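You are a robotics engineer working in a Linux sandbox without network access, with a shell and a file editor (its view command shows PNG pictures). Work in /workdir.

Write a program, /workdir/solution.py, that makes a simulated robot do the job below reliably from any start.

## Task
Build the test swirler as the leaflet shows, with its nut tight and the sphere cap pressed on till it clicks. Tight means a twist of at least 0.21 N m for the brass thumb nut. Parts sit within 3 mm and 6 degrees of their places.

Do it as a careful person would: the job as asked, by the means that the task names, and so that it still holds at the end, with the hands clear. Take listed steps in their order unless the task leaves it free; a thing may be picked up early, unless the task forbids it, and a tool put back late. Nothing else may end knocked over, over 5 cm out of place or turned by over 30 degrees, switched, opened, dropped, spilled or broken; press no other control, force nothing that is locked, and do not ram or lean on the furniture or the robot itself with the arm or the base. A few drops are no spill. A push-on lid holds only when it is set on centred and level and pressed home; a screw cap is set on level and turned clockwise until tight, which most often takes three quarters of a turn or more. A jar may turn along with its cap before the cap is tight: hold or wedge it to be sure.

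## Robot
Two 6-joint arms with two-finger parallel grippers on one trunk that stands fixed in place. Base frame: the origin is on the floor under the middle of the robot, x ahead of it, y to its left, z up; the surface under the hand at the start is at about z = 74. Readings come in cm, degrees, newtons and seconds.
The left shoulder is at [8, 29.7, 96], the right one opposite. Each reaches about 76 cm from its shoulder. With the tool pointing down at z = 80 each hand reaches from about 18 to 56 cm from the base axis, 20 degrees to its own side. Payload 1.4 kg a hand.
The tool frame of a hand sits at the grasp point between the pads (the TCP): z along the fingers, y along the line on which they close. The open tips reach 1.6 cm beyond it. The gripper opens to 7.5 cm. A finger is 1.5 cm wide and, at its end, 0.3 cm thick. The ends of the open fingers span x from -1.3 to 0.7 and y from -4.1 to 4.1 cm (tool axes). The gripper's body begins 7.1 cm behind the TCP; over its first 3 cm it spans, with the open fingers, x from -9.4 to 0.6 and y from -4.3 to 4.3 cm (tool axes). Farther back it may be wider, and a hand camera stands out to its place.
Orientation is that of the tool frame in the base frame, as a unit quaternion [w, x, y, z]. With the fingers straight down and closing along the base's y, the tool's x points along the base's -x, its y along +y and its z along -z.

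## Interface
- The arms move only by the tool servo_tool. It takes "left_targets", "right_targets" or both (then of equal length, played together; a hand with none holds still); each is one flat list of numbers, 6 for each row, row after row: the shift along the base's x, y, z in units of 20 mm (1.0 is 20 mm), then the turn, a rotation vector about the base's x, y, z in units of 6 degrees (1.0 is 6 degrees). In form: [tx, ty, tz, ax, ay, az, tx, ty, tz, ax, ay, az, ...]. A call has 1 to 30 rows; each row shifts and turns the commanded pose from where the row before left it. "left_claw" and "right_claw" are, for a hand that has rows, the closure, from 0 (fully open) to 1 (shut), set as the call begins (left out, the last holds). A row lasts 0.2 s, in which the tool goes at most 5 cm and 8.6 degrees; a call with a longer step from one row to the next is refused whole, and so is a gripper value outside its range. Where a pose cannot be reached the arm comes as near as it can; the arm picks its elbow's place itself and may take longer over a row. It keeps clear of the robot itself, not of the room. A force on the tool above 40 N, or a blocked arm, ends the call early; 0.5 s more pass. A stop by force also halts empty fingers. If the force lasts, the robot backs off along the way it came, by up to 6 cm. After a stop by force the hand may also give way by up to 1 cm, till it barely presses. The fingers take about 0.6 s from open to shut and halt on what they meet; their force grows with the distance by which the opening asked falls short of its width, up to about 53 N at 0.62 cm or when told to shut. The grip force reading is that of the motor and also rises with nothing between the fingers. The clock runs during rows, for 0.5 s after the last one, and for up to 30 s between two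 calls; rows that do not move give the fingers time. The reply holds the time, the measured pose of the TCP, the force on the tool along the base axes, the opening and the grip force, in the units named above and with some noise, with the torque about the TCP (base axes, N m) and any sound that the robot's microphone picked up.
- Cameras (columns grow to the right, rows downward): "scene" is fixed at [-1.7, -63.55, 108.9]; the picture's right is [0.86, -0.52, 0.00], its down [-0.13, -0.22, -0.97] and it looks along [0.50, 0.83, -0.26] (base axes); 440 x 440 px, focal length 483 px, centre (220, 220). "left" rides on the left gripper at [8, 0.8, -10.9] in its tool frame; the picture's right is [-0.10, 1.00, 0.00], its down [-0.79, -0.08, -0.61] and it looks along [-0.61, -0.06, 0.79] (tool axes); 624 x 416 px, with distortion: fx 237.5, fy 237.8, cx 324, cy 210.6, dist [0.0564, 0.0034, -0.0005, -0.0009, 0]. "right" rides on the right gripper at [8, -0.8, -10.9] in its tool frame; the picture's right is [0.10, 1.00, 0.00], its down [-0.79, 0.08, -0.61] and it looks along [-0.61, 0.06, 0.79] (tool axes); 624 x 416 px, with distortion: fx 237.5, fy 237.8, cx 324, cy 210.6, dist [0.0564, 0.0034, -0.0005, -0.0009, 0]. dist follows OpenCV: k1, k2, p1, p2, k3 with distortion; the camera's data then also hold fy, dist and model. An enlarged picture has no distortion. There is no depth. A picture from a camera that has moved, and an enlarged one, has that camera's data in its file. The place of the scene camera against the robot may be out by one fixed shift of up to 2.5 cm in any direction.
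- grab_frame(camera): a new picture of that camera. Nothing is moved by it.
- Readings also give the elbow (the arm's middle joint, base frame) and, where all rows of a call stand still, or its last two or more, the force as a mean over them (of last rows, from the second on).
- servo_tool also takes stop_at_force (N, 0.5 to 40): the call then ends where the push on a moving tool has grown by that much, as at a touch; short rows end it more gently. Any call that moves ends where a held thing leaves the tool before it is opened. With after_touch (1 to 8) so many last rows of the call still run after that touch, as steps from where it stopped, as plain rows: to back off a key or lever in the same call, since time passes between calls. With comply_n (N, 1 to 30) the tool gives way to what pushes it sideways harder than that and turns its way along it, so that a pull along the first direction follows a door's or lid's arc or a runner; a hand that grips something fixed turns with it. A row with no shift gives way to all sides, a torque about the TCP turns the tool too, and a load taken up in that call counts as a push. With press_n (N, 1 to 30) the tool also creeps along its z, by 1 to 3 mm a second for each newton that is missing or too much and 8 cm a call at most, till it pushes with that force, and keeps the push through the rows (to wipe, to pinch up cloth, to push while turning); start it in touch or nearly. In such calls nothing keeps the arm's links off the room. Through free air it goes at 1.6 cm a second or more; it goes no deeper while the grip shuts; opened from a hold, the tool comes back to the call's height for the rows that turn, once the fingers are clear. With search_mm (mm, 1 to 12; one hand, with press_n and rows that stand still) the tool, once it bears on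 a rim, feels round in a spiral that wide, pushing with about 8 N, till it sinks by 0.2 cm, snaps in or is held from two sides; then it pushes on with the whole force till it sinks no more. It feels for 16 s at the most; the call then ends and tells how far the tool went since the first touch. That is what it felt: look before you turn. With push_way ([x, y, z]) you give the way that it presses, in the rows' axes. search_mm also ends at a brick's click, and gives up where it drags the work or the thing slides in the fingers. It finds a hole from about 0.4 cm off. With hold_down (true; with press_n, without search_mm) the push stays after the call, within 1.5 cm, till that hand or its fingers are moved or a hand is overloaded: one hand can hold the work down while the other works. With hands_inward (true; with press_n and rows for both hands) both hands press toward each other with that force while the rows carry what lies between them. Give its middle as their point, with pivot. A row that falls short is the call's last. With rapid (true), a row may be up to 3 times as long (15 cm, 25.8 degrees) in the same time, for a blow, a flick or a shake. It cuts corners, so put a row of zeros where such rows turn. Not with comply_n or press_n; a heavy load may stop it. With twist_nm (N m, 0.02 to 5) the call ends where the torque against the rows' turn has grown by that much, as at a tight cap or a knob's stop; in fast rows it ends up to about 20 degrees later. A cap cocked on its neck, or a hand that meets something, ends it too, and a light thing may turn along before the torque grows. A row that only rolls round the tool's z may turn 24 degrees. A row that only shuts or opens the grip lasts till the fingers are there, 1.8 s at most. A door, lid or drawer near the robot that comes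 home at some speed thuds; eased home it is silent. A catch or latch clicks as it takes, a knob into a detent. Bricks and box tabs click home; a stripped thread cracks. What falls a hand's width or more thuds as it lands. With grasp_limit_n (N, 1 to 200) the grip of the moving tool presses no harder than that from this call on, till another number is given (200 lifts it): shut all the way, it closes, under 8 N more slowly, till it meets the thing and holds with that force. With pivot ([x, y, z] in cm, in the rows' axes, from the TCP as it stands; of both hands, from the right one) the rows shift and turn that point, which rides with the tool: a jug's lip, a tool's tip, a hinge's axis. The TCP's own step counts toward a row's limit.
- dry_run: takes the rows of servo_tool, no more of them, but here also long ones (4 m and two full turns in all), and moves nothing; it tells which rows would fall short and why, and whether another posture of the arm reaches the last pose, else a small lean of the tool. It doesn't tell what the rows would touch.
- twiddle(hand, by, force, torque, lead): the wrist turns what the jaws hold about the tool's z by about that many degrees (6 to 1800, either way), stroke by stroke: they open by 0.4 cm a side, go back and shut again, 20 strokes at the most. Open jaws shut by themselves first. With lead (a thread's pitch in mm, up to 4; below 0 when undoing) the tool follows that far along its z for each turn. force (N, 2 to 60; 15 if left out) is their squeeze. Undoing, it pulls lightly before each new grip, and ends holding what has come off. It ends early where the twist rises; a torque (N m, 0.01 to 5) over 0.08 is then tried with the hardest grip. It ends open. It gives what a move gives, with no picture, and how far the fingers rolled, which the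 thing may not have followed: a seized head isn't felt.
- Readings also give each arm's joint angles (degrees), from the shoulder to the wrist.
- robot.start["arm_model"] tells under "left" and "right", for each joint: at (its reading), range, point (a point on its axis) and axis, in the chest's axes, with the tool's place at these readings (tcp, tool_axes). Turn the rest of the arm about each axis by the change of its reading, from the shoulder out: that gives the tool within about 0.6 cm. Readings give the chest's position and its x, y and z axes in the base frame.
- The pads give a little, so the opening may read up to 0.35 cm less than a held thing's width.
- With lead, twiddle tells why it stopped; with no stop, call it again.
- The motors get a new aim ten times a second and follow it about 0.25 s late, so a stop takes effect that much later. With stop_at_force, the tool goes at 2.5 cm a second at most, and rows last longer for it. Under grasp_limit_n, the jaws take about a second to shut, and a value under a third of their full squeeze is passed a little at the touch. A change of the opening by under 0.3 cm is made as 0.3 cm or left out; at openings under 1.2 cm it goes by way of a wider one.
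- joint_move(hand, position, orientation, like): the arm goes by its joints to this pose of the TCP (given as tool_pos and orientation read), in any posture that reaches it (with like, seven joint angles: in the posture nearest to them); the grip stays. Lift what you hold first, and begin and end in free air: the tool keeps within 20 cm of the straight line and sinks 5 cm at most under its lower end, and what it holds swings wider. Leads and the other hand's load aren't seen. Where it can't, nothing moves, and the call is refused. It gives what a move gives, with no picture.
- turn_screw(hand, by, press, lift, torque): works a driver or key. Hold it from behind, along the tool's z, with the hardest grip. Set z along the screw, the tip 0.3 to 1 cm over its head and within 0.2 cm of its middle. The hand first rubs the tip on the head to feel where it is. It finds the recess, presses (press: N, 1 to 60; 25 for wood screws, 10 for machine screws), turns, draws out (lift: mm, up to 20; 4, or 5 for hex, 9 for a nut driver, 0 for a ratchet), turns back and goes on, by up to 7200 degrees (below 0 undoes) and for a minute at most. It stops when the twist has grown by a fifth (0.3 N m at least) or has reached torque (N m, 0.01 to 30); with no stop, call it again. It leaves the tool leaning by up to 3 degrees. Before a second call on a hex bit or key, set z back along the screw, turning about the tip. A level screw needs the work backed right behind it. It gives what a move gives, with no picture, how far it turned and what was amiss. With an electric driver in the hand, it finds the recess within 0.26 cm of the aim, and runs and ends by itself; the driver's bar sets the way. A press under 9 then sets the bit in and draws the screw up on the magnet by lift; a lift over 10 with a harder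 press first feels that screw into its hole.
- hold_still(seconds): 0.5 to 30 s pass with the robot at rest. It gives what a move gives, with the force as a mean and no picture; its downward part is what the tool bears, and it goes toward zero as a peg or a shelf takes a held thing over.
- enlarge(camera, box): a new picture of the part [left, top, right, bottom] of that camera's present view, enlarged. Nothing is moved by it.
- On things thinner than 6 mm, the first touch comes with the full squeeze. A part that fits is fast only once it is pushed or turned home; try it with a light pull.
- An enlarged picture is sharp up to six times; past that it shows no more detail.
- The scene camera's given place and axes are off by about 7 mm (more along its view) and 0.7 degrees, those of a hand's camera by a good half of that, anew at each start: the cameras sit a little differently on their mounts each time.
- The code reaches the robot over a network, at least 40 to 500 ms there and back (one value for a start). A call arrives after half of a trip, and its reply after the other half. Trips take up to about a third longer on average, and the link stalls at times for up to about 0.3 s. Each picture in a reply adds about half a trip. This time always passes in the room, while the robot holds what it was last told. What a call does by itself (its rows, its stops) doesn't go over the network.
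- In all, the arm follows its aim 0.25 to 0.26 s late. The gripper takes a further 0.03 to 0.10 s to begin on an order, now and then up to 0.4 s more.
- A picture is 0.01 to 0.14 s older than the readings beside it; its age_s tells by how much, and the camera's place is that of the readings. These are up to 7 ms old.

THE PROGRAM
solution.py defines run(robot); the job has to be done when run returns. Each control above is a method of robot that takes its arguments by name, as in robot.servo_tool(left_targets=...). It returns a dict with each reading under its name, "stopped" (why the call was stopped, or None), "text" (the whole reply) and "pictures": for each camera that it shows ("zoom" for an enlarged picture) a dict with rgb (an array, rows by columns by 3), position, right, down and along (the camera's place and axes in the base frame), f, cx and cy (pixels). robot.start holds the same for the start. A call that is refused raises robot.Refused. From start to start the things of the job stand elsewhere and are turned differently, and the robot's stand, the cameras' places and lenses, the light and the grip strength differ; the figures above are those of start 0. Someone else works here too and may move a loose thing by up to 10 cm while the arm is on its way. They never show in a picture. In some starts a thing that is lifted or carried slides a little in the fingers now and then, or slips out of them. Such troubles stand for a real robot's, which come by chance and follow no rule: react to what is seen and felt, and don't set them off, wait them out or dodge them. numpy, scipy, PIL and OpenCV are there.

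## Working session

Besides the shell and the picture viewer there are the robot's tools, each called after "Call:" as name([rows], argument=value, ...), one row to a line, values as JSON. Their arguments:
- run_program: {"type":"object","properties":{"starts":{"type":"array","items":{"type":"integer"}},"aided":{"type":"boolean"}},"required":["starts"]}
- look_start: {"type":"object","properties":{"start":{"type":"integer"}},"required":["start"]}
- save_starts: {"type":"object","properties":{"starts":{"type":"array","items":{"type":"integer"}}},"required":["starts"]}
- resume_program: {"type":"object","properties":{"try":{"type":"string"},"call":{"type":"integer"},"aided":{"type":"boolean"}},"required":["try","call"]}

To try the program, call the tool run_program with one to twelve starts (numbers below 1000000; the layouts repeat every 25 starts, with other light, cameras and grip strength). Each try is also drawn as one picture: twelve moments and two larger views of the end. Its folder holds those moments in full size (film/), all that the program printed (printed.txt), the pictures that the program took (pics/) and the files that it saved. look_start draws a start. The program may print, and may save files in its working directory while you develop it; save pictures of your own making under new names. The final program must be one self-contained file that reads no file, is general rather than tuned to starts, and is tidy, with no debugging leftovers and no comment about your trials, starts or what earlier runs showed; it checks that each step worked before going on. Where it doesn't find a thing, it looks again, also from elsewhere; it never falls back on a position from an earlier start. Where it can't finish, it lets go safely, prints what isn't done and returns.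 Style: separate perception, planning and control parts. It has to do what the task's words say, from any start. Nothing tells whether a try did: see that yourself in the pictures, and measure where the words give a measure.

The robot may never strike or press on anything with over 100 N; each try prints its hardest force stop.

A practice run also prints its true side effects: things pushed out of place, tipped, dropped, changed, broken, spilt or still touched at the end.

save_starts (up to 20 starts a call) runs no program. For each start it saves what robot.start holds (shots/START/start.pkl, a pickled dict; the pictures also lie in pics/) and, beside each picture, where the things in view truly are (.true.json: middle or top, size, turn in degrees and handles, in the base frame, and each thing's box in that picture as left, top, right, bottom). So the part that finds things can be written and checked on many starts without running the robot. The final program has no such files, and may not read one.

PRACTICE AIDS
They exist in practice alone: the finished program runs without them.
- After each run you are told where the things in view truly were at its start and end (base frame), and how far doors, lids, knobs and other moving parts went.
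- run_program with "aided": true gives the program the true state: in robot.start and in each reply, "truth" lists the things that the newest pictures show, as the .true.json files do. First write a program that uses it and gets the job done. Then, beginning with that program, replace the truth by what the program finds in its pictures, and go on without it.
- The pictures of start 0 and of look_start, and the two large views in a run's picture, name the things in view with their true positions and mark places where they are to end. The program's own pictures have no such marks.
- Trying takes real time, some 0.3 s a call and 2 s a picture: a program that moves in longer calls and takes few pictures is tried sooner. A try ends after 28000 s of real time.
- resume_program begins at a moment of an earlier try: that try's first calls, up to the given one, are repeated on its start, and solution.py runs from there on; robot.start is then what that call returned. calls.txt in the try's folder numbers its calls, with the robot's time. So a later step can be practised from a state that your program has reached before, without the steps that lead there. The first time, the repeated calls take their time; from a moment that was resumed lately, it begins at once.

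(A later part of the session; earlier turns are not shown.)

```bash
cd /workdir; ls; ls src dev runs; wc -l src/*.py dev/*.py; cat solution.py
```

```text
dev
pics
runs
shots
solution.py
src
start0
dev:
__pycache__
base.py
base2.py
build.sh
calib.pkl
e1.py
exp.py
lib.py
mont.py
peek.py
vis.py
vis0.py

runs:
002_start0
003_start0
004_start0
005_start0
006_start0
006_start2
006_start8
007_start0
007_start7
007_start9
008_start10
008_start8
009_start8
010_start8
011_start8
012_start8

src:
a_geom.py
b_kin.py
c_shapes.py
d_hand.py
e_kit.py
f_fit.py
g_calib.py
i_eyes.py
k_plan.py
l_strategy.py
m_control.py
n_job.py
    87 src/a_geom.py
   101 src/b_kin.py
   212 src/c_shapes.py
    44 src/d_hand.py
   114 src/e_kit.py
   216 src/f_fit.py
    91 src/g_calib.py
    87 src/i_eyes.py
   227 src/k_plan.py
   104 src/l_strategy.py
   107 src/m_control.py
   143 src/n_job.py
    45 dev/base.py
    39 dev/base2.py
    18 dev/e1.py
   109 dev/exp.py
  1533 dev/lib.py
    14 dev/mont.py
    12 dev/peek.py
    42 dev/vis.py
    82 dev/vis0.py
  3427 total
import sys; sys.path.insert(0,'/workdir/dev')
from exp import *
import traceback,time
def do(e,m):
    tr=m.transfer
    note('==',tr.thing.kind.name,tr.hand,tr.cost,'w',tr.grip.width,'tilt',lean(tr.thing.pose@tr.grip.pose@POINTING_DOWN),'to',m.target.host and m.target.host.kind.name)
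    e.H.carry(m)
def run(robot):
    e=Exp(robot,'/workdir/runs/011_start8/s142.pkl')
    for a in e.arms.values(): a.touching=False
    try:
        for kind in (HUB,VANE,SHROUD,PLUG,COLLAR):
            while e.S.loose(kind):
                t=time.process_time(); m=e.S.next_move(kind); note('planned',time.process_time()-t)
                do(e,m); e.save('s%d.pkl'%e.robot.n)
    except Exception: traceback.print_exc()
    e.dump()
```

```bash
cd /workdir; cat src/a_geom.py src/b_kin.py src/c_shapes.py src/d_hand.py src/e_kit.py
```

```text
"""Builds the test swirler with two arms and their hand cameras.

Lengths are in cm and angles in degrees. A pose is a 4 x 4 matrix; a step is a
6-vector, a shift followed by a rotation vector.

Parts of this file: geometry, the robot's build, the kit's shapes, perception,
planning, control, and the job itself.
"""
import itertools
from collections import namedtuple
from contextlib import contextmanager
from functools import cached_property, partial

import cv2
import numpy as np
from scipy.ndimage import gaussian_filter1d, minimum_filter1d
from scipy.spatial import ConvexHull, cKDTree
from scipy.spatial.transform import Rotation

# =============================================================================
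# Geometry
# =============================================================================

inv = np.linalg.inv
norm = np.linalg.norm
UP = np.array([0.0, 0.0, 1.0])


def pose(rotation=None, place=(0, 0, 0)):
    T = np.eye(4)
    T[:3, 3] = place
    if rotation is not None:
        T[:3, :3] = rotation
    return T


def shift(x=0.0, y=0.0, z=0.0):
    return pose(None, (x, y, z))


def turn(x=0.0, y=0.0, z=0.0):
    return pose(cv2.Rodrigues(np.radians([x, y, z], dtype=float))[0])


def from_step(step):
    return shift(*step[:3]) @ turn(*step[3:6])


def to_step(T):
    return np.r_[T[:3, 3], Rotation.from_matrix(T[:3, :3]).as_rotvec(degrees=True)]


def apply(T, points):
    return np.asarray(points, float) @ T[:3, :3].T + T[:3, 3]


def unit(v):
    return v / (norm(v, axis=-1, keepdims=True) + 1e-12)


def wrap(angle, period=360.0):
    return (angle + period / 2) % period - period / 2


def heading(v):
    return np.degrees(np.arctan2(v[1], v[0]))


def lean(T):
    """Angle between a pose's z axis and the vertical."""
    return np.degrees(np.arccos(np.clip(T[2, 2], -1, 1)))


def difference(A, B):
    """Shift and turn, in the base axes, that take pose A to pose B."""
    return np.r_[B[:3, 3] - A[:3, 3], to_step(B @ inv(A))[3:]]


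def moved(T, step):
    """Pose T shifted and turned about its own origin, in the base axes."""
    return pose(turn(*step[3:6])[:3, :3] @ T[:3, :3], T[:3, 3] + step[:3])


def between(A, B, share):
    return moved(A, difference(A, B) * share)


# =============================================================================
# The robot's build
# =============================================================================

HANDS = ('left', 'right')
POINTING_DOWN = pose(np.diag([-1.0, 1.0, -1.0]))


class Chain:
    """Forward and inverse kinematics of one arm, from the model that the robot gives."""

    WEIGHTS = (0, 14, 10, 4.5, 4, 7)  # N, of each link
    STIFFNESS = np.array([82, 82, 82, 40, 12, 12])  # N m per radian, of each joint

    def __init__(self, model, chest):
        real = [i for i, axis in enumerate(model['axis']) if norm(axis) > 0.5]
        self.at = np.array(model['at'])[real]
        self.limits = np.array(model['range'])[real]
        self.points = np.array(model['point'])[real] + chest
        self.axes = unit(np.array(model['axis'])[real])
        u, _, v = np.linalg.svd(np.array(model['tool_axes']).T)
        self.tool = pose(u @ v, np.array(model['tcp']) + chest)
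        base, shoulder, elbow, bend, side, roll = self.points
        wrist = roll + self.axes[5] * np.dot(side - roll, self.axes[5])
        self.base = base[:2]
        self.wrist = apply(inv(self.tool), wrist)
        self.shoulder = np.array([norm((shoulder - base)[:2]), shoulder[2]])
        self.links = norm(elbow - shoulder), norm(bend - elbow), norm(wrist - bend)
        across = np.cross(UP, unit((wrist - base) * [1, 1, 0]))
        natural = [UP, across, across, across,
                   np.cross(unit(wrist - bend), across), self.tool[:3, 2]]
        self.signs = np.sign([np.dot(a, b) for a, b in zip(self.axes, natural)])
        self.zero = self.at - self.signs * self._angles(self.tool[None])[0]

    def _angles(self, tools):
        """Joint angles in a plain geometric convention; NaN beyond reach."""
        x, z = tools[:, :3, 0], tools[:, :3, 2]
        wrist = tools[:, :3, :3] @ self.wrist + tools[:, :3, 3]
        flat = wrist[:, :2] - self.base
        swing = np.arctan2(flat[:, 1], flat[:, 0])
        out = np.stack([np.cos(swing), np.sin(swing), 0 * swing], 1)
        across = np.cross(UP, out)
        sideways = np.arcsin(np.clip((z * across).sum(1), -1, 1))
        pitch = np.arctan2((z * out).sum(1), z[:, 2]) % (2 * np.pi)
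        upper, fore, last = self.links
        r = norm(flat, axis=1) - self.shoulder[0] - last * np.sin(pitch)
        h = wrist[:, 2] - self.shoulder[1] - last * np.cos(pitch)
        cosine = (r * r + h * h - upper ** 2 - fore ** 2) / (2 * upper * fore)
        elbow = np.arccos(np.where(abs(cosine) <= 1, cosine, np.nan))
        shoulder = np.arctan2(r, h) - np.arctan2(fore * np.sin(elbow), upper + fore * np.cos(elbow))
        rest = out * np.cos(pitch)[:, None] - UP * np.sin(pitch)[:, None]
        roll = np.arctan2((np.cross(rest, x) * z).sum(1), (rest * x).sum(1))
        return np.degrees(np.stack(
            [swing, shoulder, elbow, pitch - shoulder - elbow, sideways, roll], 1))

    def joints(self, tools):
        """Joint readings for one tool pose or a stack of them."""
        tools = np.asarray(tools)
        q = self.zero + self.signs * self._angles(tools.reshape(-1, 4, 4))
        return q.reshape(tools.shape[:-2] + (6,))

    def margin(self, q):
        """Degrees left to the nearest joint stop or to a stretched elbow."""
        room = np.minimum(q - self.limits[:, 0], self.limits[:, 1] - q).min(-1)
        bent = (q[..., 2] - self.zero[2]) * self.signs[2] - 20
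        return np.nan_to_num(np.minimum(room, bent), nan=-90.0)

    def frames(self, q):
        """How each link has moved from the model's posture."""
        T, frames = np.eye(4), []
        for point, axis, angle in zip(self.points, self.axes, q - self.at):
            R = turn(*(axis * angle))[:3, :3]
            T = T @ pose(R, point - R @ point)
            frames.append(T)
        return frames

    def forward(self, q):
        return self.frames(q)[-1] @ self.tool

    def straining(self, tool, force):
        """The pose to command so that the soft arm stays at the given one and exerts a force."""
        if not np.any(force):
            return tool
        q = self.joints(tool)
        torques = [np.cross(tool[:3, 3] - apply(T, point), force) @ T[:3, :3] @ axis / 100
                   for T, point, axis in zip(self.frames(q), self.points, self.axes)]
        return self.forward(q + np.degrees(torques / self.STIFFNESS))

    def loads(self, q):
        """The arm's own weight as a torque (N m) about each joint."""
        frames = self.frames(q)
        points = [apply(T, p) for T, p in zip(frames, self.points)] + [apply(frames[5], self.tool[:3, 3])]
        moment, weight, torques = np.zeros(3), 0.0, np.zeros(6)
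        for i in range(5, 0, -1):
            weight += self.WEIGHTS[i]
            moment += self.WEIGHTS[i] * (points[i] + points[i + 1]) / 2
            axis = frames[i][:3, :3] @ self.axes[i]
            torques[i] = np.cross(moment - weight * points[i], -UP) @ axis / 100
        return torques


# =============================================================================
# Shapes: each tells its visible edges, what it hides, and how far points are from it
# =============================================================================

def segment(a, b, spacing):
    """Sample points along a straight edge, each with its direction."""
    a, b = np.asarray(a, float), np.asarray(b, float)
    count = max(1, int(norm(b - a) / spacing))
    share = (np.arange(count)[:, None] + 0.5) / count
    return np.hstack([a + share * (b - a), np.tile(unit(b - a), (count, 1))])


def ring(radius, height, spacing):
    a = np.linspace(0, 2 * np.pi, max(12, int(2 * np.pi * radius / spacing)), endpoint=False)
    c, s = np.cos(a), np.sin(a)
    return np.stack([radius * c, radius * s, height + 0 * a, -s, c, 0 * a], 1)


def placed(T, samples):
    return np.hstack([apply(T, samples[:, :3]), samples[:, 3:] @ T[:3, :3].T])


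class Turned:
    """A solid of revolution about z; its outline (radius, height) runs anticlockwise."""

    CELL, BORDER = 0.02, 3.0
    ALONG_RAY = np.r_[np.geomspace(0.06, 1, 10), np.arange(1.25, 18, 0.25)]

    def __init__(self, outline, unmarked=()):
        self.outline = np.array(outline, float)
        self.rims = [p for i, p in enumerate(self.outline) if p[0] > 0 and i not in unmarked]
        self.radius, self.height = self.outline.max(0)
        size = np.array([self.radius + self.BORDER, self.height + 2 * self.BORDER]) / self.CELL
        solid = np.zeros(size[::-1].astype(int), np.uint8)
        corners = (self.outline + [0, self.BORDER]) / self.CELL
        cv2.fillPoly(solid, [np.round(corners).astype(np.int32)], 1)
        self.field = self.CELL * (cv2.distanceTransform(1 - solid, cv2.DIST_L2, 5)
                                  - cv2.distanceTransform(solid, cv2.DIST_L2, 5))

    def distance(self, points):
        rows, columns = self.field.shape
        r = np.hypot(points[..., 0], points[..., 1]) / self.CELL
        z = (points[..., 2] + self.BORDER) / self.CELL
        return self.field[np.clip(z + 0.5, 0, rows - 1).astype(int),
                          np.clip(r + 0.5, 0, columns - 1).astype(int)]

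    def hides(self, eye, points):
        reach = np.minimum(self.ALONG_RAY, norm(eye - points, axis=1)[:, None])
        rays = points[:, None] + reach[..., None] * unit(eye - points)[:, None]
        return (self.distance(rays) < -1.5 * self.CELL).any(1)

    def edges(self, eye, spacing):
        found = [ring(r, z, spacing) for r, z in self.rims]
        away, towards = np.hypot(eye[0], eye[1]), np.arctan2(eye[1], eye[0])
        for (r0, z0), (r1, z1) in zip(self.outline, self.outline[1:]):
            if z1 - z0 < 0.25:
                continue
            cosine = (r0 + (r1 - r0) * (eye[2] - z0) / (z1 - z0)) / max(away, 1e-6)
            if abs(cosine) < 1:
                for a in towards + np.arccos(cosine) * np.array([-1, 1]):
                    c, s = np.cos(a), np.sin(a)
                    found.append(segment([r0 * c, r0 * s, z0], [r1 * c, r1 * s, z1], spacing))
        found = np.vstack(found)
        return found[~self.hides(eye, found[:, :3])]

    def surface(self, spacing=1.0):
        """Points spread over the surface, for clearance checks."""
        return np.vstack([ring(r, z, spacing)[:, :3]
                          for a, b in zip(self.outline, self.outline[1:])
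                          for r, z in np.linspace(a, b, 1 + int(norm(b - a) / spacing), False)])


class Ball:
    def __init__(self, radius):
        self.radius = radius

    def distance(self, points):
        return norm(points, axis=-1) - self.radius

    def hides(self, eye, points):
        rays = unit(eye - points)
        nearest = np.maximum(-(points * rays).sum(1), 0)[:, None] * rays + points
        return self.distance(nearest) < -0.02

    def edges(self, eye, spacing):
        sine = self.radius / norm(eye)
        facing = turn(z=heading(eye)) @ turn(y=np.degrees(np.arccos(unit(eye)[2])))
        return placed(facing, ring(self.radius * np.sqrt(1 - sine ** 2), self.radius * sine, spacing))

    def surface(self, spacing=1.0):
        return np.vstack([ring(self.radius * np.cos(a), self.radius * np.sin(a), spacing)[:, :3]
                          for a in np.radians(np.arange(-90, 91, 30))])


class Hull:
    """The convex hull of some corners."""

    def __init__(self, corners):
        self.corners = np.array(corners, float)
        hull = ConvexHull(self.corners)
        self.planes, self.triangles = hull.equations, hull.simplices
        self.creases = [(sorted(set(hull.simplices[i]) & set(hull.simplices[j])), [i, j])
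                        for i, others in enumerate(hull.neighbors) for j in others
                        if i < j and self.planes[i, :3] @ self.planes[j, :3] < 0.99]
        self.faces = np.unique(self.planes.round(5), axis=0)

    def distance(self, points):
        return (points @ self.faces[:, :3].T + self.faces[:, 3]).max(-1)

    def hides(self, eye, points):
        start = points @ self.faces[:, :3].T + self.faces[:, 3] + 0.02
        rate = (eye - points) @ self.faces[:, :3].T + 1e-9
        enter = np.where(rate < 0, -start / rate, 0).max(1)
        leave = np.where(rate > 0, -start / rate, 1).min(1)
        return np.maximum(enter, 0) < np.minimum(leave, 1)

    def edges(self, eye, spacing):
        facing = self.planes[:, :3] @ eye + self.planes[:, 3] > 0
        return np.vstack([segment(*self.corners[ends], spacing) for ends, faces in self.creases
                          if facing[faces].any() and norm(np.subtract(*self.corners[ends])) > 0.15])

    def surface(self, spacing=1.0):
        points = []
        for a, b, c in self.corners[self.triangles]:
            n = int(np.ceil(max(norm(b - a), norm(c - a), norm(c - b)) / spacing))
            points += [a + (i * (b - a) + j * (c - a)) / n
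                       for i in range(n + 1) for j in range(n + 1 - i)]
        points = np.vstack([self.corners, points])
        return points[np.unique(np.round(points / spacing), axis=0, return_index=True)[1]]


def box(xs, ys, zs):
    return Hull(list(itertools.product(xs, ys, zs)))


def blade(length, width, height, corner, bevel):
    """An upright slab with its four corners cut off and a bevel round its top and its foot."""
    plan = [(length / 2, width / 2 - corner), (length / 2 - corner, width / 2)]
    inset = [(x - bevel * a, y - bevel * b) for (x, y), (a, b) in zip(plan, ((1, 0.414), (0.414, 1)))]
    return Hull([(x * i, y * j, z) for i, j in itertools.product((-1, 1), repeat=2)
                 for z, outline in ((0, inset), (bevel, plan), (height - bevel, plan), (height, inset))
                 for x, y in outline])


class Group:
    """Several shapes that keep their places against each other."""

    def __init__(self, members):
        self.members = [(shape, T, inv(T)) for shape, T in members]

    def distance(self, points):
        return np.min([s.distance(apply(back, points)) for s, _, back in self.members], 0)

    def hides(self, eye, points):
        hidden = np.zeros(len(points), bool)
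        for shape, _, back in self.members:
            hidden |= shape.hides(apply(back, eye), apply(back, points))
        return hidden

    def edges(self, eye, spacing):
        found = np.vstack([placed(T, s.edges(apply(back, eye), spacing))
                           for s, T, back in self.members])
        return found[~self.hides(eye, found[:, :3])]

    def surface(self, spacing=1.0):
        return np.vstack([apply(T, s.surface(spacing)) for s, T, _ in self.members])


class Slots:
    """The mouths of chamfered slots, given by their poses in the face that holds them."""

    def __init__(self, poses, length, width, bevel):
        self.poses, self.half, self.bevel = poses, np.array([length, width]) / 2, bevel

    def edges(self, eye, spacing):
        found = []
        for T in self.poses:
            seen_from = apply(inv(T), eye)
            for axis, sign in itertools.product((0, 1), (-1, 1)):
                out, along = np.eye(3)[axis] * sign, np.eye(3)[1 - axis] * self.half[1 - axis]
                lips = [out * (self.half[axis] + self.bevel)]
                if self.bevel and (seen_from - lips[0]) @ (UP - out) > 0:
                    lips.append(out * self.half[axis] - UP * self.bevel)
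                found += [placed(T, segment(p - along, p + along, spacing)) for p in lips]
        return np.vstack(found)


class Drilled(Group):
    """A body with slots; the edges down in the slots lie inside the plain body."""

    def __init__(self, body, slots):
        super().__init__([(body, np.eye(4))])
        self.body, self.slots = body, slots

    def hides(self, eye, points):
        return self.body.hides(eye, points + unit(eye - points) * 0.3)

    def edges(self, eye, spacing):
        mouths = self.slots.edges(eye, spacing)
        return np.vstack([self.body.edges(eye, spacing), mouths[~self.hides(eye, mouths[:, :3])]])


class Lines:
    """Straight edges, given as pairs of ends, that are always in view."""

    def __init__(self, lines):
        self.lines = lines

    def edges(self, eye, spacing):
        return np.vstack([segment(a, b, spacing) for a, b in self.lines])


# =============================================================================
# The hand's shape, in the tool frame
# =============================================================================

FULL_GAP = 7.5
FINGER_SECTIONS = (  # height z, back edge x, thickness at the front and at the back
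    (1.62, -0.56, 0.25, 0.25), (-1.1, -2.8, 0.73, 0.5), (-2.8, -4.75, 1.40, 0.9),
    (-4.25, -6.6, 2.00, 1.6), (-5.05, -9.5, 2.40, 2.4), (-6.5, -9.5, 2.40, 2.4))
FINGER_FRONT = 0.7
FINGER = [Hull([corner for z, back, front_thickness, back_thickness in pair
                for corner in ((FINGER_FRONT, 0, z), (FINGER_FRONT, front_thickness, z),
                               (back, 0, z), (back, back_thickness, z))])
          for pair in zip(FINGER_SECTIONS, FINGER_SECTIONS[1:])]
PALM = box((-9.4, 0.6), (-4.4, 4.4), (-10.1, -6.4))
WRIST_AND_CAMERA = (box((-8.0, -0.8), (-3.6, 3.6), (-20.0, -10.1)),
                    box((-1.0, 7.6), (-1.5, 1.5), (-13.6, -11.8)),
                    box((7.6, 10.6), (-2.4, 2.4), (-13.6, -10.5)))
FINGER_POINTS = np.vstack([FINGER[0].surface(0.5)] + [part.surface() for part in FINGER[1:]])
PALM_POINTS = np.vstack([part.surface(1.3) for part in (PALM, *WRIST_AND_CAMERA)])
HAND_MARGINS = np.r_[np.tile(np.interp(FINGER_POINTS[:, 2], (-4, 0), (0.4, 0)), 2),
                     np.full(len(PALM_POINTS), 0.7)]
MIRROR = np.diag([1.0, -1.0, 1.0, 1.0])


def hand_shape(gap):
    """The parts of the hand that stand in its own camera's view."""
    fingers = [(part, side @ shift(y=gap / 2)) for part in FINGER for side in (np.eye(4), MIRROR)]
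    return Group(fingers + [(PALM, np.eye(4))])


def hand_points(gap):
    finger = FINGER_POINTS + [0, gap / 2, 0]
    return np.vstack([finger, apply(MIRROR, finger), PALM_POINTS])


def finger_edges(gap):
    """The edges of the fingers that stand out in their own hand's camera."""
    lines = np.array([[(0.714, 0.26, 1.44), (0.70, 0.727, -1.16)],
                      [(0.70, 0.727, -1.16), (0.68, 2.32, -4.96)],
                      [(0.615, 0.10, 1.64), (0.615, 0.24, 1.64)],
                      [(-2.673, 0.07, -0.944), (-4.70, 0.264, -2.73)]]) + [0, gap / 2, 0]
    return Lines(np.vstack([lines, apply(MIRROR, lines)]))


# =============================================================================
# The kit: each part's shape, how it can be held, and where it belongs on the plate
# =============================================================================

TABLE = 74.0
PAD = 1.0  # a part is held this far beyond the TCP, near the fingertips
TILTS = (0, 15, -15, 25, -25, 35, 42, 48)
SPINS = [turn(z=a) for a in range(0, 360, 15)]

Grip = namedtuple('Grip', 'pose width cost')  # pose: the tool's, in the part's frame


class Kind:
    """What all parts of one sort share. A part's frame lies in the middle of its foot."""

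    def __init__(self, name, colour, shape, holds=(), seats=(), travel=0.0,
                 spins=SPINS, reversible=False, tilts=TILTS, weight=0.3):
        """holds: (width, height, turn about z, cost). travel: the guided way into the seat."""
        self.name, self.colour, self.shape = name, colour, shape
        self.seats, self.travel, self.spins, self.weight = seats, travel, spins, weight
        self.rests = [np.eye(4)]
        self.points = shape.surface()
        self.height = self.points[:, 2].max()
        self.radius = norm(self.points[:, :2], axis=1).max()
        self.middle = UP * self.height / 2
        self.reach = norm(self.points - self.middle, axis=1).max()
        flip = shift(z=self.height) @ turn(y=180)
        self.symmetries = np.array(spins + [S @ flip for S in spins if reversible])
        self.grips = []
        for (width, height, spin, cost), tilt in itertools.product(holds, tilts):
            held = shift(z=height) @ turn(z=spin) @ turn(y=-tilt) @ POINTING_DOWN @ shift(z=-PAD)
            if (shape.distance(apply(held, hand_points(width + 0.4))) - HAND_MARGINS).min() > 0.08:
                self.grips.append(Grip(held, width, cost))


def bored(outside, bore, recess=(), bevel=0.085):
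    """A turned part with a chamfered hole right through it, and maybe a recess underneath."""
    foot, top = (recess[-1][1] if recess else 0), outside[-1][1]
    return Turned([*outside, (bore + bevel, top), (bore, top - bevel),
                   (bore, foot + bevel), (bore + bevel, foot), *recess[::-1], outside[0]])


def shoulder(radius, height, bevel=0.06):
    return (radius, height - bevel), (radius - bevel, height)


PLATE_TOP, ROD_TOP, SLOT_DEPTH = 1.4, 13.56, 1.0
SLOTS = [turn(z=40 * k) @ shift(4.705, 0, PLATE_TOP) @ turn(z=30) for k in range(9)]
RACK_SLOTS = [shift(x, 3.8 * k, PLATE_TOP) for x in (-3.4, 3.4) for k in range(-2, 3)][:9]
SUNK = shift(z=-SLOT_DEPTH)

PLATE = Kind(
    'back plate', 'dark',
    Drilled(Turned([(0, 0), (7, 0), *shoulder(7, PLATE_TOP, 0.05), (0.4, PLATE_TOP),
                    *shoulder(0.4, ROD_TOP, 0.1), (0, ROD_TOP)], unmarked=(4,)),
            Slots(SLOTS, 3.655, 0.55, 0.1)),
    holds=[(0.8, 8.8, 0, 0), (0.8, 10.5, 0, 0.3)], weight=13.3)
RACK = Kind(
    'rack', 'blue',
    Drilled(box((-6.73, 6.73), (-9.43, 9.43), (0, PLATE_TOP)), Slots(RACK_SLOTS, 3.72, 0.6, 0.1)))
HUB = Kind(
    'hub', 'red',
    bored([(2.2, 0), *shoulder(2.2, 0.4), (1.5, 0.4), *shoulder(1.5, 1), (1, 1), *shoulder(1, 5.4)], 0.435),
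    holds=[(2.0, 4.7, 0, 0), (2.0, 5.2, 0, 0.5), (2.0, 4.0, 0, 0)],
    seats=[shift(z=PLATE_TOP)], travel=ROD_TOP - PLATE_TOP)
VANE = Kind(
    'vane', 'light', blade(3.58, 0.5, 4.17, 0.135, 0.09),
    holds=[(width, height, spin, cost) for width, spin in ((0.5, 0), (3.6, 90))
           for height, cost in ((2.8, 0), (3.5, 0.4))],
    seats=[slot @ SUNK for slot in SLOTS], travel=SLOT_DEPTH,
    spins=[turn(), turn(z=180)], reversible=True)
SHROUD = Kind(
    'shroud', 'light',
    bored([(6.85, 0), (6.85, 0.64), *shoulder(6.85, 0.98), (2.6, 0.98), *shoulder(2.6, 4)], 2.085,
          recess=[(6.5, 0), (6.5, 0.6)]),
    holds=[(5.2, 2.4, 0, 0), (5.2, 3.2, 0, 0.3)], seats=[shift(z=4.0)], travel=ROD_TOP - 4.0)
PLUG = Kind(
    'neck plug', 'blue',
    bored([(2, 0), (2, 0.65), (2.6, 0.65), *shoulder(2.6, 1.09), (1.1, 1.09), *shoulder(1.1, 2.3)], 0.45),
    holds=[(2.2, 1.9, 0, 0), (2.2, 2.15, 0, 0.3)], seats=[shift(z=7.35)], travel=ROD_TOP - 7.35)
COLLAR = Kind(
    'collar', 'black', bored([(1.04, 0), (1.1, 0.06), *shoulder(1.1, 0.8)], 0.435),
    holds=[(2.2, 0.77, 0, 0), (2.2, 1.0, 0, 0.3)], seats=[shift(z=9.65)], travel=ROD_TOP - 9.65,
    reversible=True)
NUT = Kind(
    'nut', 'brass', bored([(0.8, 0), (0.8, 0.39), (1.43, 0.39), (1.43, 1.5)], 0.425),
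    holds=[(2.95, 0.95, 0, 0), (2.95, 1.2, 0, 0.3)], seats=[shift(z=ROD_TOP - 0.1)], travel=0.1)
CAP = Kind(
    'sphere cap', 'light',
    Group([(Turned([(0.505, 0), (0.84, 0), (0.9, 0.06), (0.9, 0.9), *shoulder(0.9, 1.18), (0, 1.18),
                    (0, 0.9), (0.42, 0.9), (0.42, 0.085)]), np.eye(4)), (Ball(1.0), shift(z=2.2))]),
    holds=[(2.0, 2.2, 0, 0), (1.8, 0.65, 0, 0)], seats=[shift(z=ROD_TOP - 0.9)], travel=0.9,
    tilts=(0, 45, 55, 65, 75, -55, -65))


class Thing:
    """One part, and where it is believed to be: on the table, or in a host that carries it."""

    def __init__(self, kind, place, host=None):
        self.kind = kind
        self.put(place, host)

    def put(self, place, host=None):
        self.host, self.local = host, place if host is None else inv(host.pose) @ place

    @property
    def pose(self):
        return self.local if self.host is None else self.host.pose @ self.local

    @property
    def middle(self):
        return apply(self.pose, self.kind.middle)
```

```bash
cd /workdir; cat src/f_fit.py src/g_calib.py src/i_eyes.py
```

```text
# =============================================================================
# Perception: pictures, and fitting a known shape to their edges
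# =============================================================================

class Picture:
    """One picture with its lens and the pose that its camera is believed to have."""

    def __init__(self, data, camera):
        self.rgb, self.camera = data['rgb'], camera
        self.size = np.array(self.rgb.shape[1::-1])
        self.focal = np.array([data['f'], data.get('fy', data['f'])])
        self.centre = np.array([data['cx'], data['cy']]) - 0.5
        self.dist = np.array(data.get('dist', np.zeros(5)), float)

    @cached_property
    def slopes(self):
        tone = cv2.GaussianBlur(np.log(self.rgb.astype(np.float32) + 20), (0, 0), 0.7)
        return [cv2.Sobel(tone, cv2.CV_32F, *d, scale=1 / 8) for d in ((1, 0), (0, 1))]

    @cached_property
    def noise(self):
        return max(float(np.median(np.sqrt((self.slopes[0] ** 2).mean(2)))), 1e-3)

    def pixels(self, points):
        """Where points of the base frame show."""
        p = apply(inv(self.camera), points)
        depth = np.maximum(p[..., 2], 0.1)
        x, y = p[..., 0] / depth, p[..., 1] / depth
        k1, k2, p1, p2, k3 = self.dist
        r2 = x * x + y * y
        grow = 1 + r2 * (k1 + r2 * (k2 + r2 * k3))
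        return self.centre + self.focal * np.stack(
            [x * grow + 2 * p1 * x * y + p2 * (r2 + 2 * x * x),
             y * grow + p1 * (r2 + 2 * y * y) + 2 * p2 * x * y], -1)

    def shows(self, pixels, border=4):
        return ((pixels > border) & (pixels < self.size - 1 - border)).all(-1)

    def frame_round(self, points):
        """A box of the picture's proportions that holds the points."""
        pixels = np.clip(self.pixels(points), 0, self.size)
        low, high = pixels.min(0), pixels.max(0)
        size = self.size * np.clip(((high - low) / self.size).max(), 1 / 5, 0.7)
        corner = np.clip((low + high - size) / 2, 0, self.size - size)
        return [int(v) for v in (*corner, *(corner + size))]

    def scale(self, point):
        """Pixels per cm at a point."""
        return self.focal[0] / max(apply(inv(self.camera), point)[2], 3.0)

    def edges_across(self, pixels, normals, offsets):
        """Strength (0 to 1) and exact offset of the edges met along each normal."""
        along = normals[:, ::-1] * [1, -1]
        slope = 0
        for side in (-3, -1.5, 0, 1.5, 3):
            spots = pixels[:, None] + side * along[:, None] + offsets[:, None] * normals[:, None]
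            for k in (0, 1):
                taken = cv2.remap(self.slopes[k], spots.astype(np.float32), None, cv2.INTER_CUBIC)
                slope = slope + taken * normals[:, k, None, None] / 5
        slope = np.sqrt((slope ** 2).mean(2))
        before, after = np.roll(slope, 1, 1), np.roll(slope, -1, 1)
        peak = (slope > before) & (slope >= after) & (slope > 1.5 * self.noise)
        peak[:, [0, -1]] = False
        bend = np.where(peak, before - 2 * slope + after, -1)
        exact = offsets + (offsets[1] - offsets[0]) * (before - after) / (2 * bend)
        return peak * slope ** 2 / (slope ** 2 + (3.5 * self.noise) ** 2), exact

    def best_shift(self, pixels, normals, reach):
        """The shift in the picture, up to reach, that lays most samples on like-running edges."""
        gx, gy = self.slopes
        xx, xy, yy = (gx * gx).mean(2), (gx * gy).mean(2), (gy * gy).mean(2)
        runs = np.dstack([xx - yy, 2 * xy]) / (xx + yy + (5 * self.noise) ** 2)[..., None]
        runs = cv2.GaussianBlur(runs, (0, 0), 2.0)
        few = slice(None, None, 1 + len(pixels) // 400)
        nx, ny = normals[few].T
        steps = np.arange(-reach, reach + 1, 2.0 + reach // 60)
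        shifts = np.array(list(itertools.product(steps, steps)))
        spots = (shifts[:, None] + pixels[few]).astype(np.float32)
        score = (cv2.remap(runs, spots, None, cv2.INTER_NEAREST)
                 * np.stack([nx * nx - ny * ny, 2 * nx * ny], 1)).sum((1, 2))
        return shifts[np.argmax(score * (1 - 0.15 * (shifts ** 2).sum(1) / reach ** 2))]


class Fit:
    """A shape's pose as fitted to pictures, and the share of its edges that were found."""

    GRID = 0.25
    STAGES = ((4, 1), (2.5, 12), (1.3, 40), (0.8, 60), (0.7, 1))  # width in pixels, tries
    SHARPNESS = 1  # a higher one gives faint edges less weight

    def __init__(self, picture, shape, guess, doubt, covers=None):
        """doubt: how far off the guess may be along and about its own axes (one sigma)."""
        self.picture, self.shape, self.guess, self.covers = picture, shape, guess, covers
        self.doubt = np.maximum(np.array(doubt, float), 1e-3)
        self.step, self.support, self.count = np.zeros(6), 0.0, 0
        self.information = np.zeros((6, 6))
        self.random = np.random.default_rng(0)
        loose = picture.scale(guess[:3, 3]) * self.doubt[:3].max()
        if loose > 3 and self.STAGES is Fit.STAGES:
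            self._jump(min(2.5 * loose, 90))
        for width, tries in self.STAGES:
            if width <= max(2.5, loose):
                self._settle(width, tries)

    @property
    def pose(self):
        return self.guess @ from_step(self.step)

    def _samples(self):
        """Visible edge samples: their pixels, normals, and pixel motion per unit of step."""
        picture, T = self.picture, self.pose
        eye = picture.camera[:3, 3]
        local = self.shape.edges(apply(inv(T), eye), 5 / picture.scale(T[:3, 3]))
        samples = placed(T, local)
        pixels = picture.pixels(samples[:, :3])
        keep = picture.shows(pixels)
        if self.covers is not None and keep.any():
            keep[keep] = ~self.covers.hides(eye, samples[keep, :3])
        local, samples, pixels = local[keep], samples[keep], pixels[keep]
        along = unit(picture.pixels(samples[:, :3] + 0.01 * samples[:, 3:]) - pixels)
        motion = [picture.pixels(apply(self.guess @ from_step(self.step + d), local[:, :3])) - pixels
                  for d in 1e-3 * np.eye(6)]
        return pixels, along[:, ::-1] * [1, -1], np.stack(motion, -1) / 1e-3

    def _jump(self, reach):
        pixels, normals, motion = self._samples()
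        if len(pixels) >= 10:
            wanted = np.tile(self.picture.best_shift(pixels, normals, reach), len(pixels))
            J = motion.reshape(-1, 6)
            noise = len(pixels) * 1.0
            self.step += np.linalg.solve(J.T @ J / noise + np.diag(self.doubt ** -2),
                                         J.T @ wanted / noise)

    def _survey(self, width, reach, most=None):
        """Along each sample's normal: how much edge lies within about width pixels, and where."""
        pixels, normals, motion = self._samples()
        if len(pixels) < 8:
            return None
        few = slice(None, None, 1 + len(pixels) // most if most else 1)
        offsets = np.arange(-reach, reach + 0.01, self.GRID)
        strength, exact = self.picture.edges_across(pixels[few], normals[few], offsets)
        strength, sigma = strength ** self.SHARPNESS, width / self.GRID
        near, pull = (gaussian_filter1d(a, sigma, axis=1, mode='constant') * sigma * 2.507
                      for a in (strength, strength * exact))
        J = np.einsum('nk,nkj->nj', normals, motion)[few]

        def lookup(table, steps):
            columns = np.clip(np.round((steps @ J.T + reach) / self.GRID), 0, len(offsets) - 1)
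            return table[np.arange(len(J)), columns.astype(int)]

        return J, partial(lookup, near), partial(lookup, pull / (near + 1e-9))

    def _settle(self, width, tries):
        """Pulls the samples to the edges within about width pixels, from several beginnings."""
        survey = self._survey(width, np.ceil(3 * width + (6 if tries > 1 else 1)))
        if survey is None:
            self.support, self.count = 0.0, 0
            return
        J, near, pull = survey
        variance, prior = 6 * width ** 2, np.diag(self.doubt ** -2)
        scatter = np.linalg.cholesky(inv(6 * J.T @ J / len(J) / 2.5 ** 2 + prior))
        steps = self.random.normal(size=(tries, 6)) @ scatter.T
        steps[0] = 0
        for _ in range(10):
            weight = (1 - 0.25 / (near(steps) + 0.25)) / variance
            stiffness = (weight[:, None] * J.T) @ J
            push = (weight * pull(steps)) @ J - prior @ self.step
            steps = np.linalg.solve(stiffness + prior, push[..., None])[..., 0]
        hits = np.minimum(near(steps), 1)
        best = np.argmax(hits.sum(1) - 3 * (((self.step + steps) / self.doubt) ** 2).sum(1))
        self.step = self.step + steps[best]
        self.information, self.support, self.count = stiffness[best], hits[best].mean(), len(J)


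class GripFit(Fit):
    """A fit of a part between the pads, where it can only slide and tip."""

    STAGES = ((2.5, 1), (1.3, 20), (0.8, 20), (0.7, 1))
    DOUBT = (0.15, 0.05, 0.15, 0.4, 2, 0.4)
    SLIDES = np.array([(x, 0, z, 0, tip, 0) for x in np.arange(-0.8, 0.81, 0.04)
                       for z in np.arange(-0.6, 1.21, 0.06) for tip in range(-14, 15)])
    USUAL = np.array([0.3, 1, 0.5, 9, 5, 9])

    def __init__(self, picture, shape, guess, covers):
        super().__init__(picture, shape, guess, self.DOUBT, covers)

    @classmethod
    def likelihood(cls, steps):
        return np.exp(-0.04 * ((steps / cls.USUAL) ** 2).sum(-1))

    def other_guesses(self, count=3):
        """The poses, well apart, to which the part has most likely slid."""
        survey = self._survey(2.0, 90, 150)
        if survey is None:
            return []
        J, near, _ = survey
        score, guesses = np.minimum(near(self.SLIDES), 1).mean(1) * self.likelihood(self.SLIDES), []
        for _ in range(count):
            best = self.SLIDES[np.argmax(score)]
            guesses.append(self.pose @ from_step(best))
            score[abs((self.SLIDES - best) @ J.T).max(1) < 5] = 0
        return guesses


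class EdgeOnFit(GripFit):
    """For a flat part seen edge on, only its few short cross edges tell how it has slid."""

    DOUBT = (0.15, 0, 0.15, 0, 2, 0)
    SHARPNESS = 3

    def _samples(self):
        pixels, normals, motion = super()._samples()
        across = abs((normals * unit(motion[..., 0])).sum(1)) > 0.3
        return pixels[across], normals[across], motion[across]


# =============================================================================
# Perception: where the hands and their cameras truly are
# =============================================================================

def carried_over(T):
    """Turns a small step in the frame of pose T into the same step in T's parent frame."""
    R = T[:3, :3]
    lever = np.cross(np.eye(3), T[:3, 3]) * np.pi / 180
    return np.block([[R, lever @ R], [np.zeros((3, 3)), R]])


class Calibration:
    """A Kalman filter for the arms' joint offsets and sag and the cameras' mounts.

    It learns from pictures of the fingers and of the back plate, whose place it also tracks.
    """

    ARM_DOUBT = [2.0] * 6 + [0, 0.05, 0.1, 0.15, 0.25, 0] + [0.5] * 3 + [0.7] * 3
    PLATE = slice(36, 39)
    UNMODELLED = np.diag(np.repeat([0.06, 0.12], 3) ** 2)

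    def __init__(self, chains, mounts):
        self.chains, self.mounts = chains, mounts
        self.state = np.zeros(39)
        self.spread = np.diag(np.square(self.ARM_DOUBT * 2 + [0] * 3))

    def _terms(self, hand, state):
        state = self.state if state is None else state
        return state[:36].reshape(2, 3, 6)[HANDS.index(hand)]

    def mount(self, hand, state=None):
        return self.mounts[hand] @ from_step(self._terms(hand, state)[2])

    def tool(self, hand, read, state=None):
        """The true pose of a tool that is read at the given pose."""
        chain, (offsets, sag, _) = self.chains[hand], self._terms(hand, state)
        q = chain.joints(read)
        return chain.forward(q + offsets + sag * chain.loads(q))

    def reading(self, hand, tool):
        """The pose that is read when the tool truly has the given one."""
        chain, (offsets, sag, _) = self.chains[hand], self._terms(hand, None)
        q = chain.joints(tool) - offsets
        return chain.forward(q - sag * chain.loads(q))

    def joints(self, hand, tools):
        """The joint readings, sag aside, for a stack of true poses."""
        return self.chains[hand].joints(tools) - self._terms(hand, None)[0]

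    def camera(self, hand, read, state=None):
        return self.tool(hand, read, state) @ self.mount(hand, state)

    def plate(self, state=None):
        x, y, yaw = (self.state if state is None else state)[self.PLATE]
        return shift(x, y, TABLE) @ turn(z=yaw)

    def put_plate(self, T):
        """Forgets where the plate was; it is now near the given pose."""
        self.state[self.PLATE] = T[0, 3], T[1, 3], heading(T[:3, 0])
        self.spread[self.PLATE, :] = self.spread[:, self.PLATE] = 0
        self.spread[self.PLATE, self.PLATE] = np.diag(np.square([5.0, 5.0, 20.0]))

    def learn_fingers(self, hand, seen, information):
        """seen: the tool's pose in the camera's frame."""
        return self._update(lambda state: inv(self.mount(hand, state)), seen, information)

    def learn_plate(self, hand, read, seen, information):
        """seen: the plate's pose in the camera's frame."""
        return self._update(lambda state: inv(self.camera(hand, read, state)) @ self.plate(state),
                            seen, information)

    def _update(self, expected, seen, information):
        """Takes the sighting in, unless it is too far from what was expected."""
        from_camera = carried_over(inv(seen))
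        noise = inv(information + 1e-4 * np.eye(6)) + from_camera @ self.UNMODELLED @ from_camera.T
        state = self.state
        for _ in range(2):
            miss = [to_step(inv(expected(state + d)) @ seen)
                    for d in np.vstack([np.zeros(39), 1e-3 * np.eye(39)])]
            H = (miss[0] - np.array(miss[1:])).T / 1e-3
            innovation = miss[0] + H @ (state - self.state)
            weight = inv(H @ self.spread @ H.T + noise)
            gain = self.spread @ H.T @ weight
            state = self.state + gain @ innovation
        self.surprise = innovation @ weight @ innovation
        if self.surprise > 50:
            return False
        self.state, self.spread = state, self.spread - gain @ H @ self.spread
        return True


# =============================================================================
# Perception: measuring things from close by
# =============================================================================

class Eyes:
    GOOD = 0.45  # the share of a shape's edges that has to be found

    def __init__(self, world, calibration):
        self.world, self.calibration = world, calibration

    def close_up(self, arm, thing, slack):
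        points = apply(thing.pose, thing.kind.points)
        return arm.picture(points + unit(points - thing.middle) * slack)

    def covers(self, arm, picture, own):
        """What may stand between the camera and these things."""
        eye, near = picture.camera[:3, 3], []
        sight = own[0].middle - eye
        for other in self.world.things:
            share = np.clip((other.middle - eye) @ sight / (sight @ sight), 0, 1)
            if other not in own and (norm(eye + share * sight - other.middle)
                                     < other.kind.reach + own[0].kind.reach):
                near.append((other.kind.shape, other.pose))
        return Group([(hand_shape(arm.gap + 0.25), arm.pose)] + near)

    @staticmethod
    def body(things, frame):
        return Group([(thing.kind.shape, inv(frame) @ thing.pose) for thing in things])

    def fit(self, arm, picture, own, frame, doubt, turns=((0, 0, 0),)):
        """Fits some things as one body; doubt and turns count in the given frame."""
        shape, covers = self.body(own, frame), self.covers(arm, picture, own)
        best = max((Fit(picture, shape, frame @ turn(*angles), doubt, covers) for angles in turns),
                   key=lambda fit: fit.support)
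        best.motion = best.pose @ inv(frame)
        shown(picture, best, own[0].kind.name, best.step)
        return best

    def standing(self, arm, thing, picture=None, without=None):
        """A thing on the table as it is seen from here; None if it isn't about where it was."""
        picture = picture or self.close_up(arm, thing, 1.5)
        own = [part for part in [thing] + self.world.carried_by(thing) if part is not without]
        frame = shift(*thing.middle[:2], TABLE)
        fit = self.fit(arm, picture, own, frame, (0.6, 0.6, 0.2, 0.4, 0.4, 2))
        if fit.support < self.GOOD:
            return None
        seen = fit.motion @ thing.pose
        thing.put(frame @ shift(*fit.step[:2]) @ turn(z=fit.step[5]) @ inv(frame) @ thing.pose)
        return seen

    def locate(self, arm, thing):
        """Like standing, but also for a thing in a host."""
        if thing.host is None:
            return self.standing(arm, thing)
        seen = self.standing(arm, thing.host, self.close_up(arm, thing, 3.5))
        return None if seen is None else seen @ thing.local

    def held(self, arm, thing):
        """Measures how a thing sits in the fingers; False if it isn't seen there."""
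        picture, own = self.close_up(arm, thing, 1.0), [thing] + self.world.carried_by(thing)
        frame = arm.pose @ shift(z=PAD)
        shape, covers = self.body(own, frame), self.covers(arm, picture, own)
        method = EdgeOnFit if thing.kind is VANE and arm.gap < 1 else GripFit
        fits = [method(picture, shape, frame, covers)]
        fits += [method(picture, shape, guess, covers) for guess in fits[0].other_guesses()]
        fit = max(fits, key=lambda fit: fit.support * fit.likelihood(to_step(inv(frame) @ fit.pose)))
        if method is EdgeOnFit and fit.support >= self.GOOD:
            fit = Fit(picture, shape, fit.pose, (0, 0.04, 0, 0.4, 0, 0.4), covers)
        shown(picture, fit, 'held ' + thing.kind.name, to_step(inv(frame) @ fit.pose))
        if fit.support < 0.8 * self.GOOD:
            return False
        thing.put(fit.pose @ inv(frame) @ thing.pose, arm)
        return True

    def seated(self, arm, thing):
        """How far (a step) a thing is from where it was put in its host; None if it isn't seen."""
        picture = self.close_up(arm, thing, 3.5)
        host = self.standing(arm, thing.host, picture, without=thing)
        if host is None:
            return None
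        true_place = thing.host.pose
        thing.host.put(host)
        fit = self.fit(arm, picture, [thing], thing.pose, (0.1, 0.1, 0.3, 1.5, 1.5, 1.5))
        thing.host.put(true_place)
        return fit.step if fit.support >= self.GOOD else None
```

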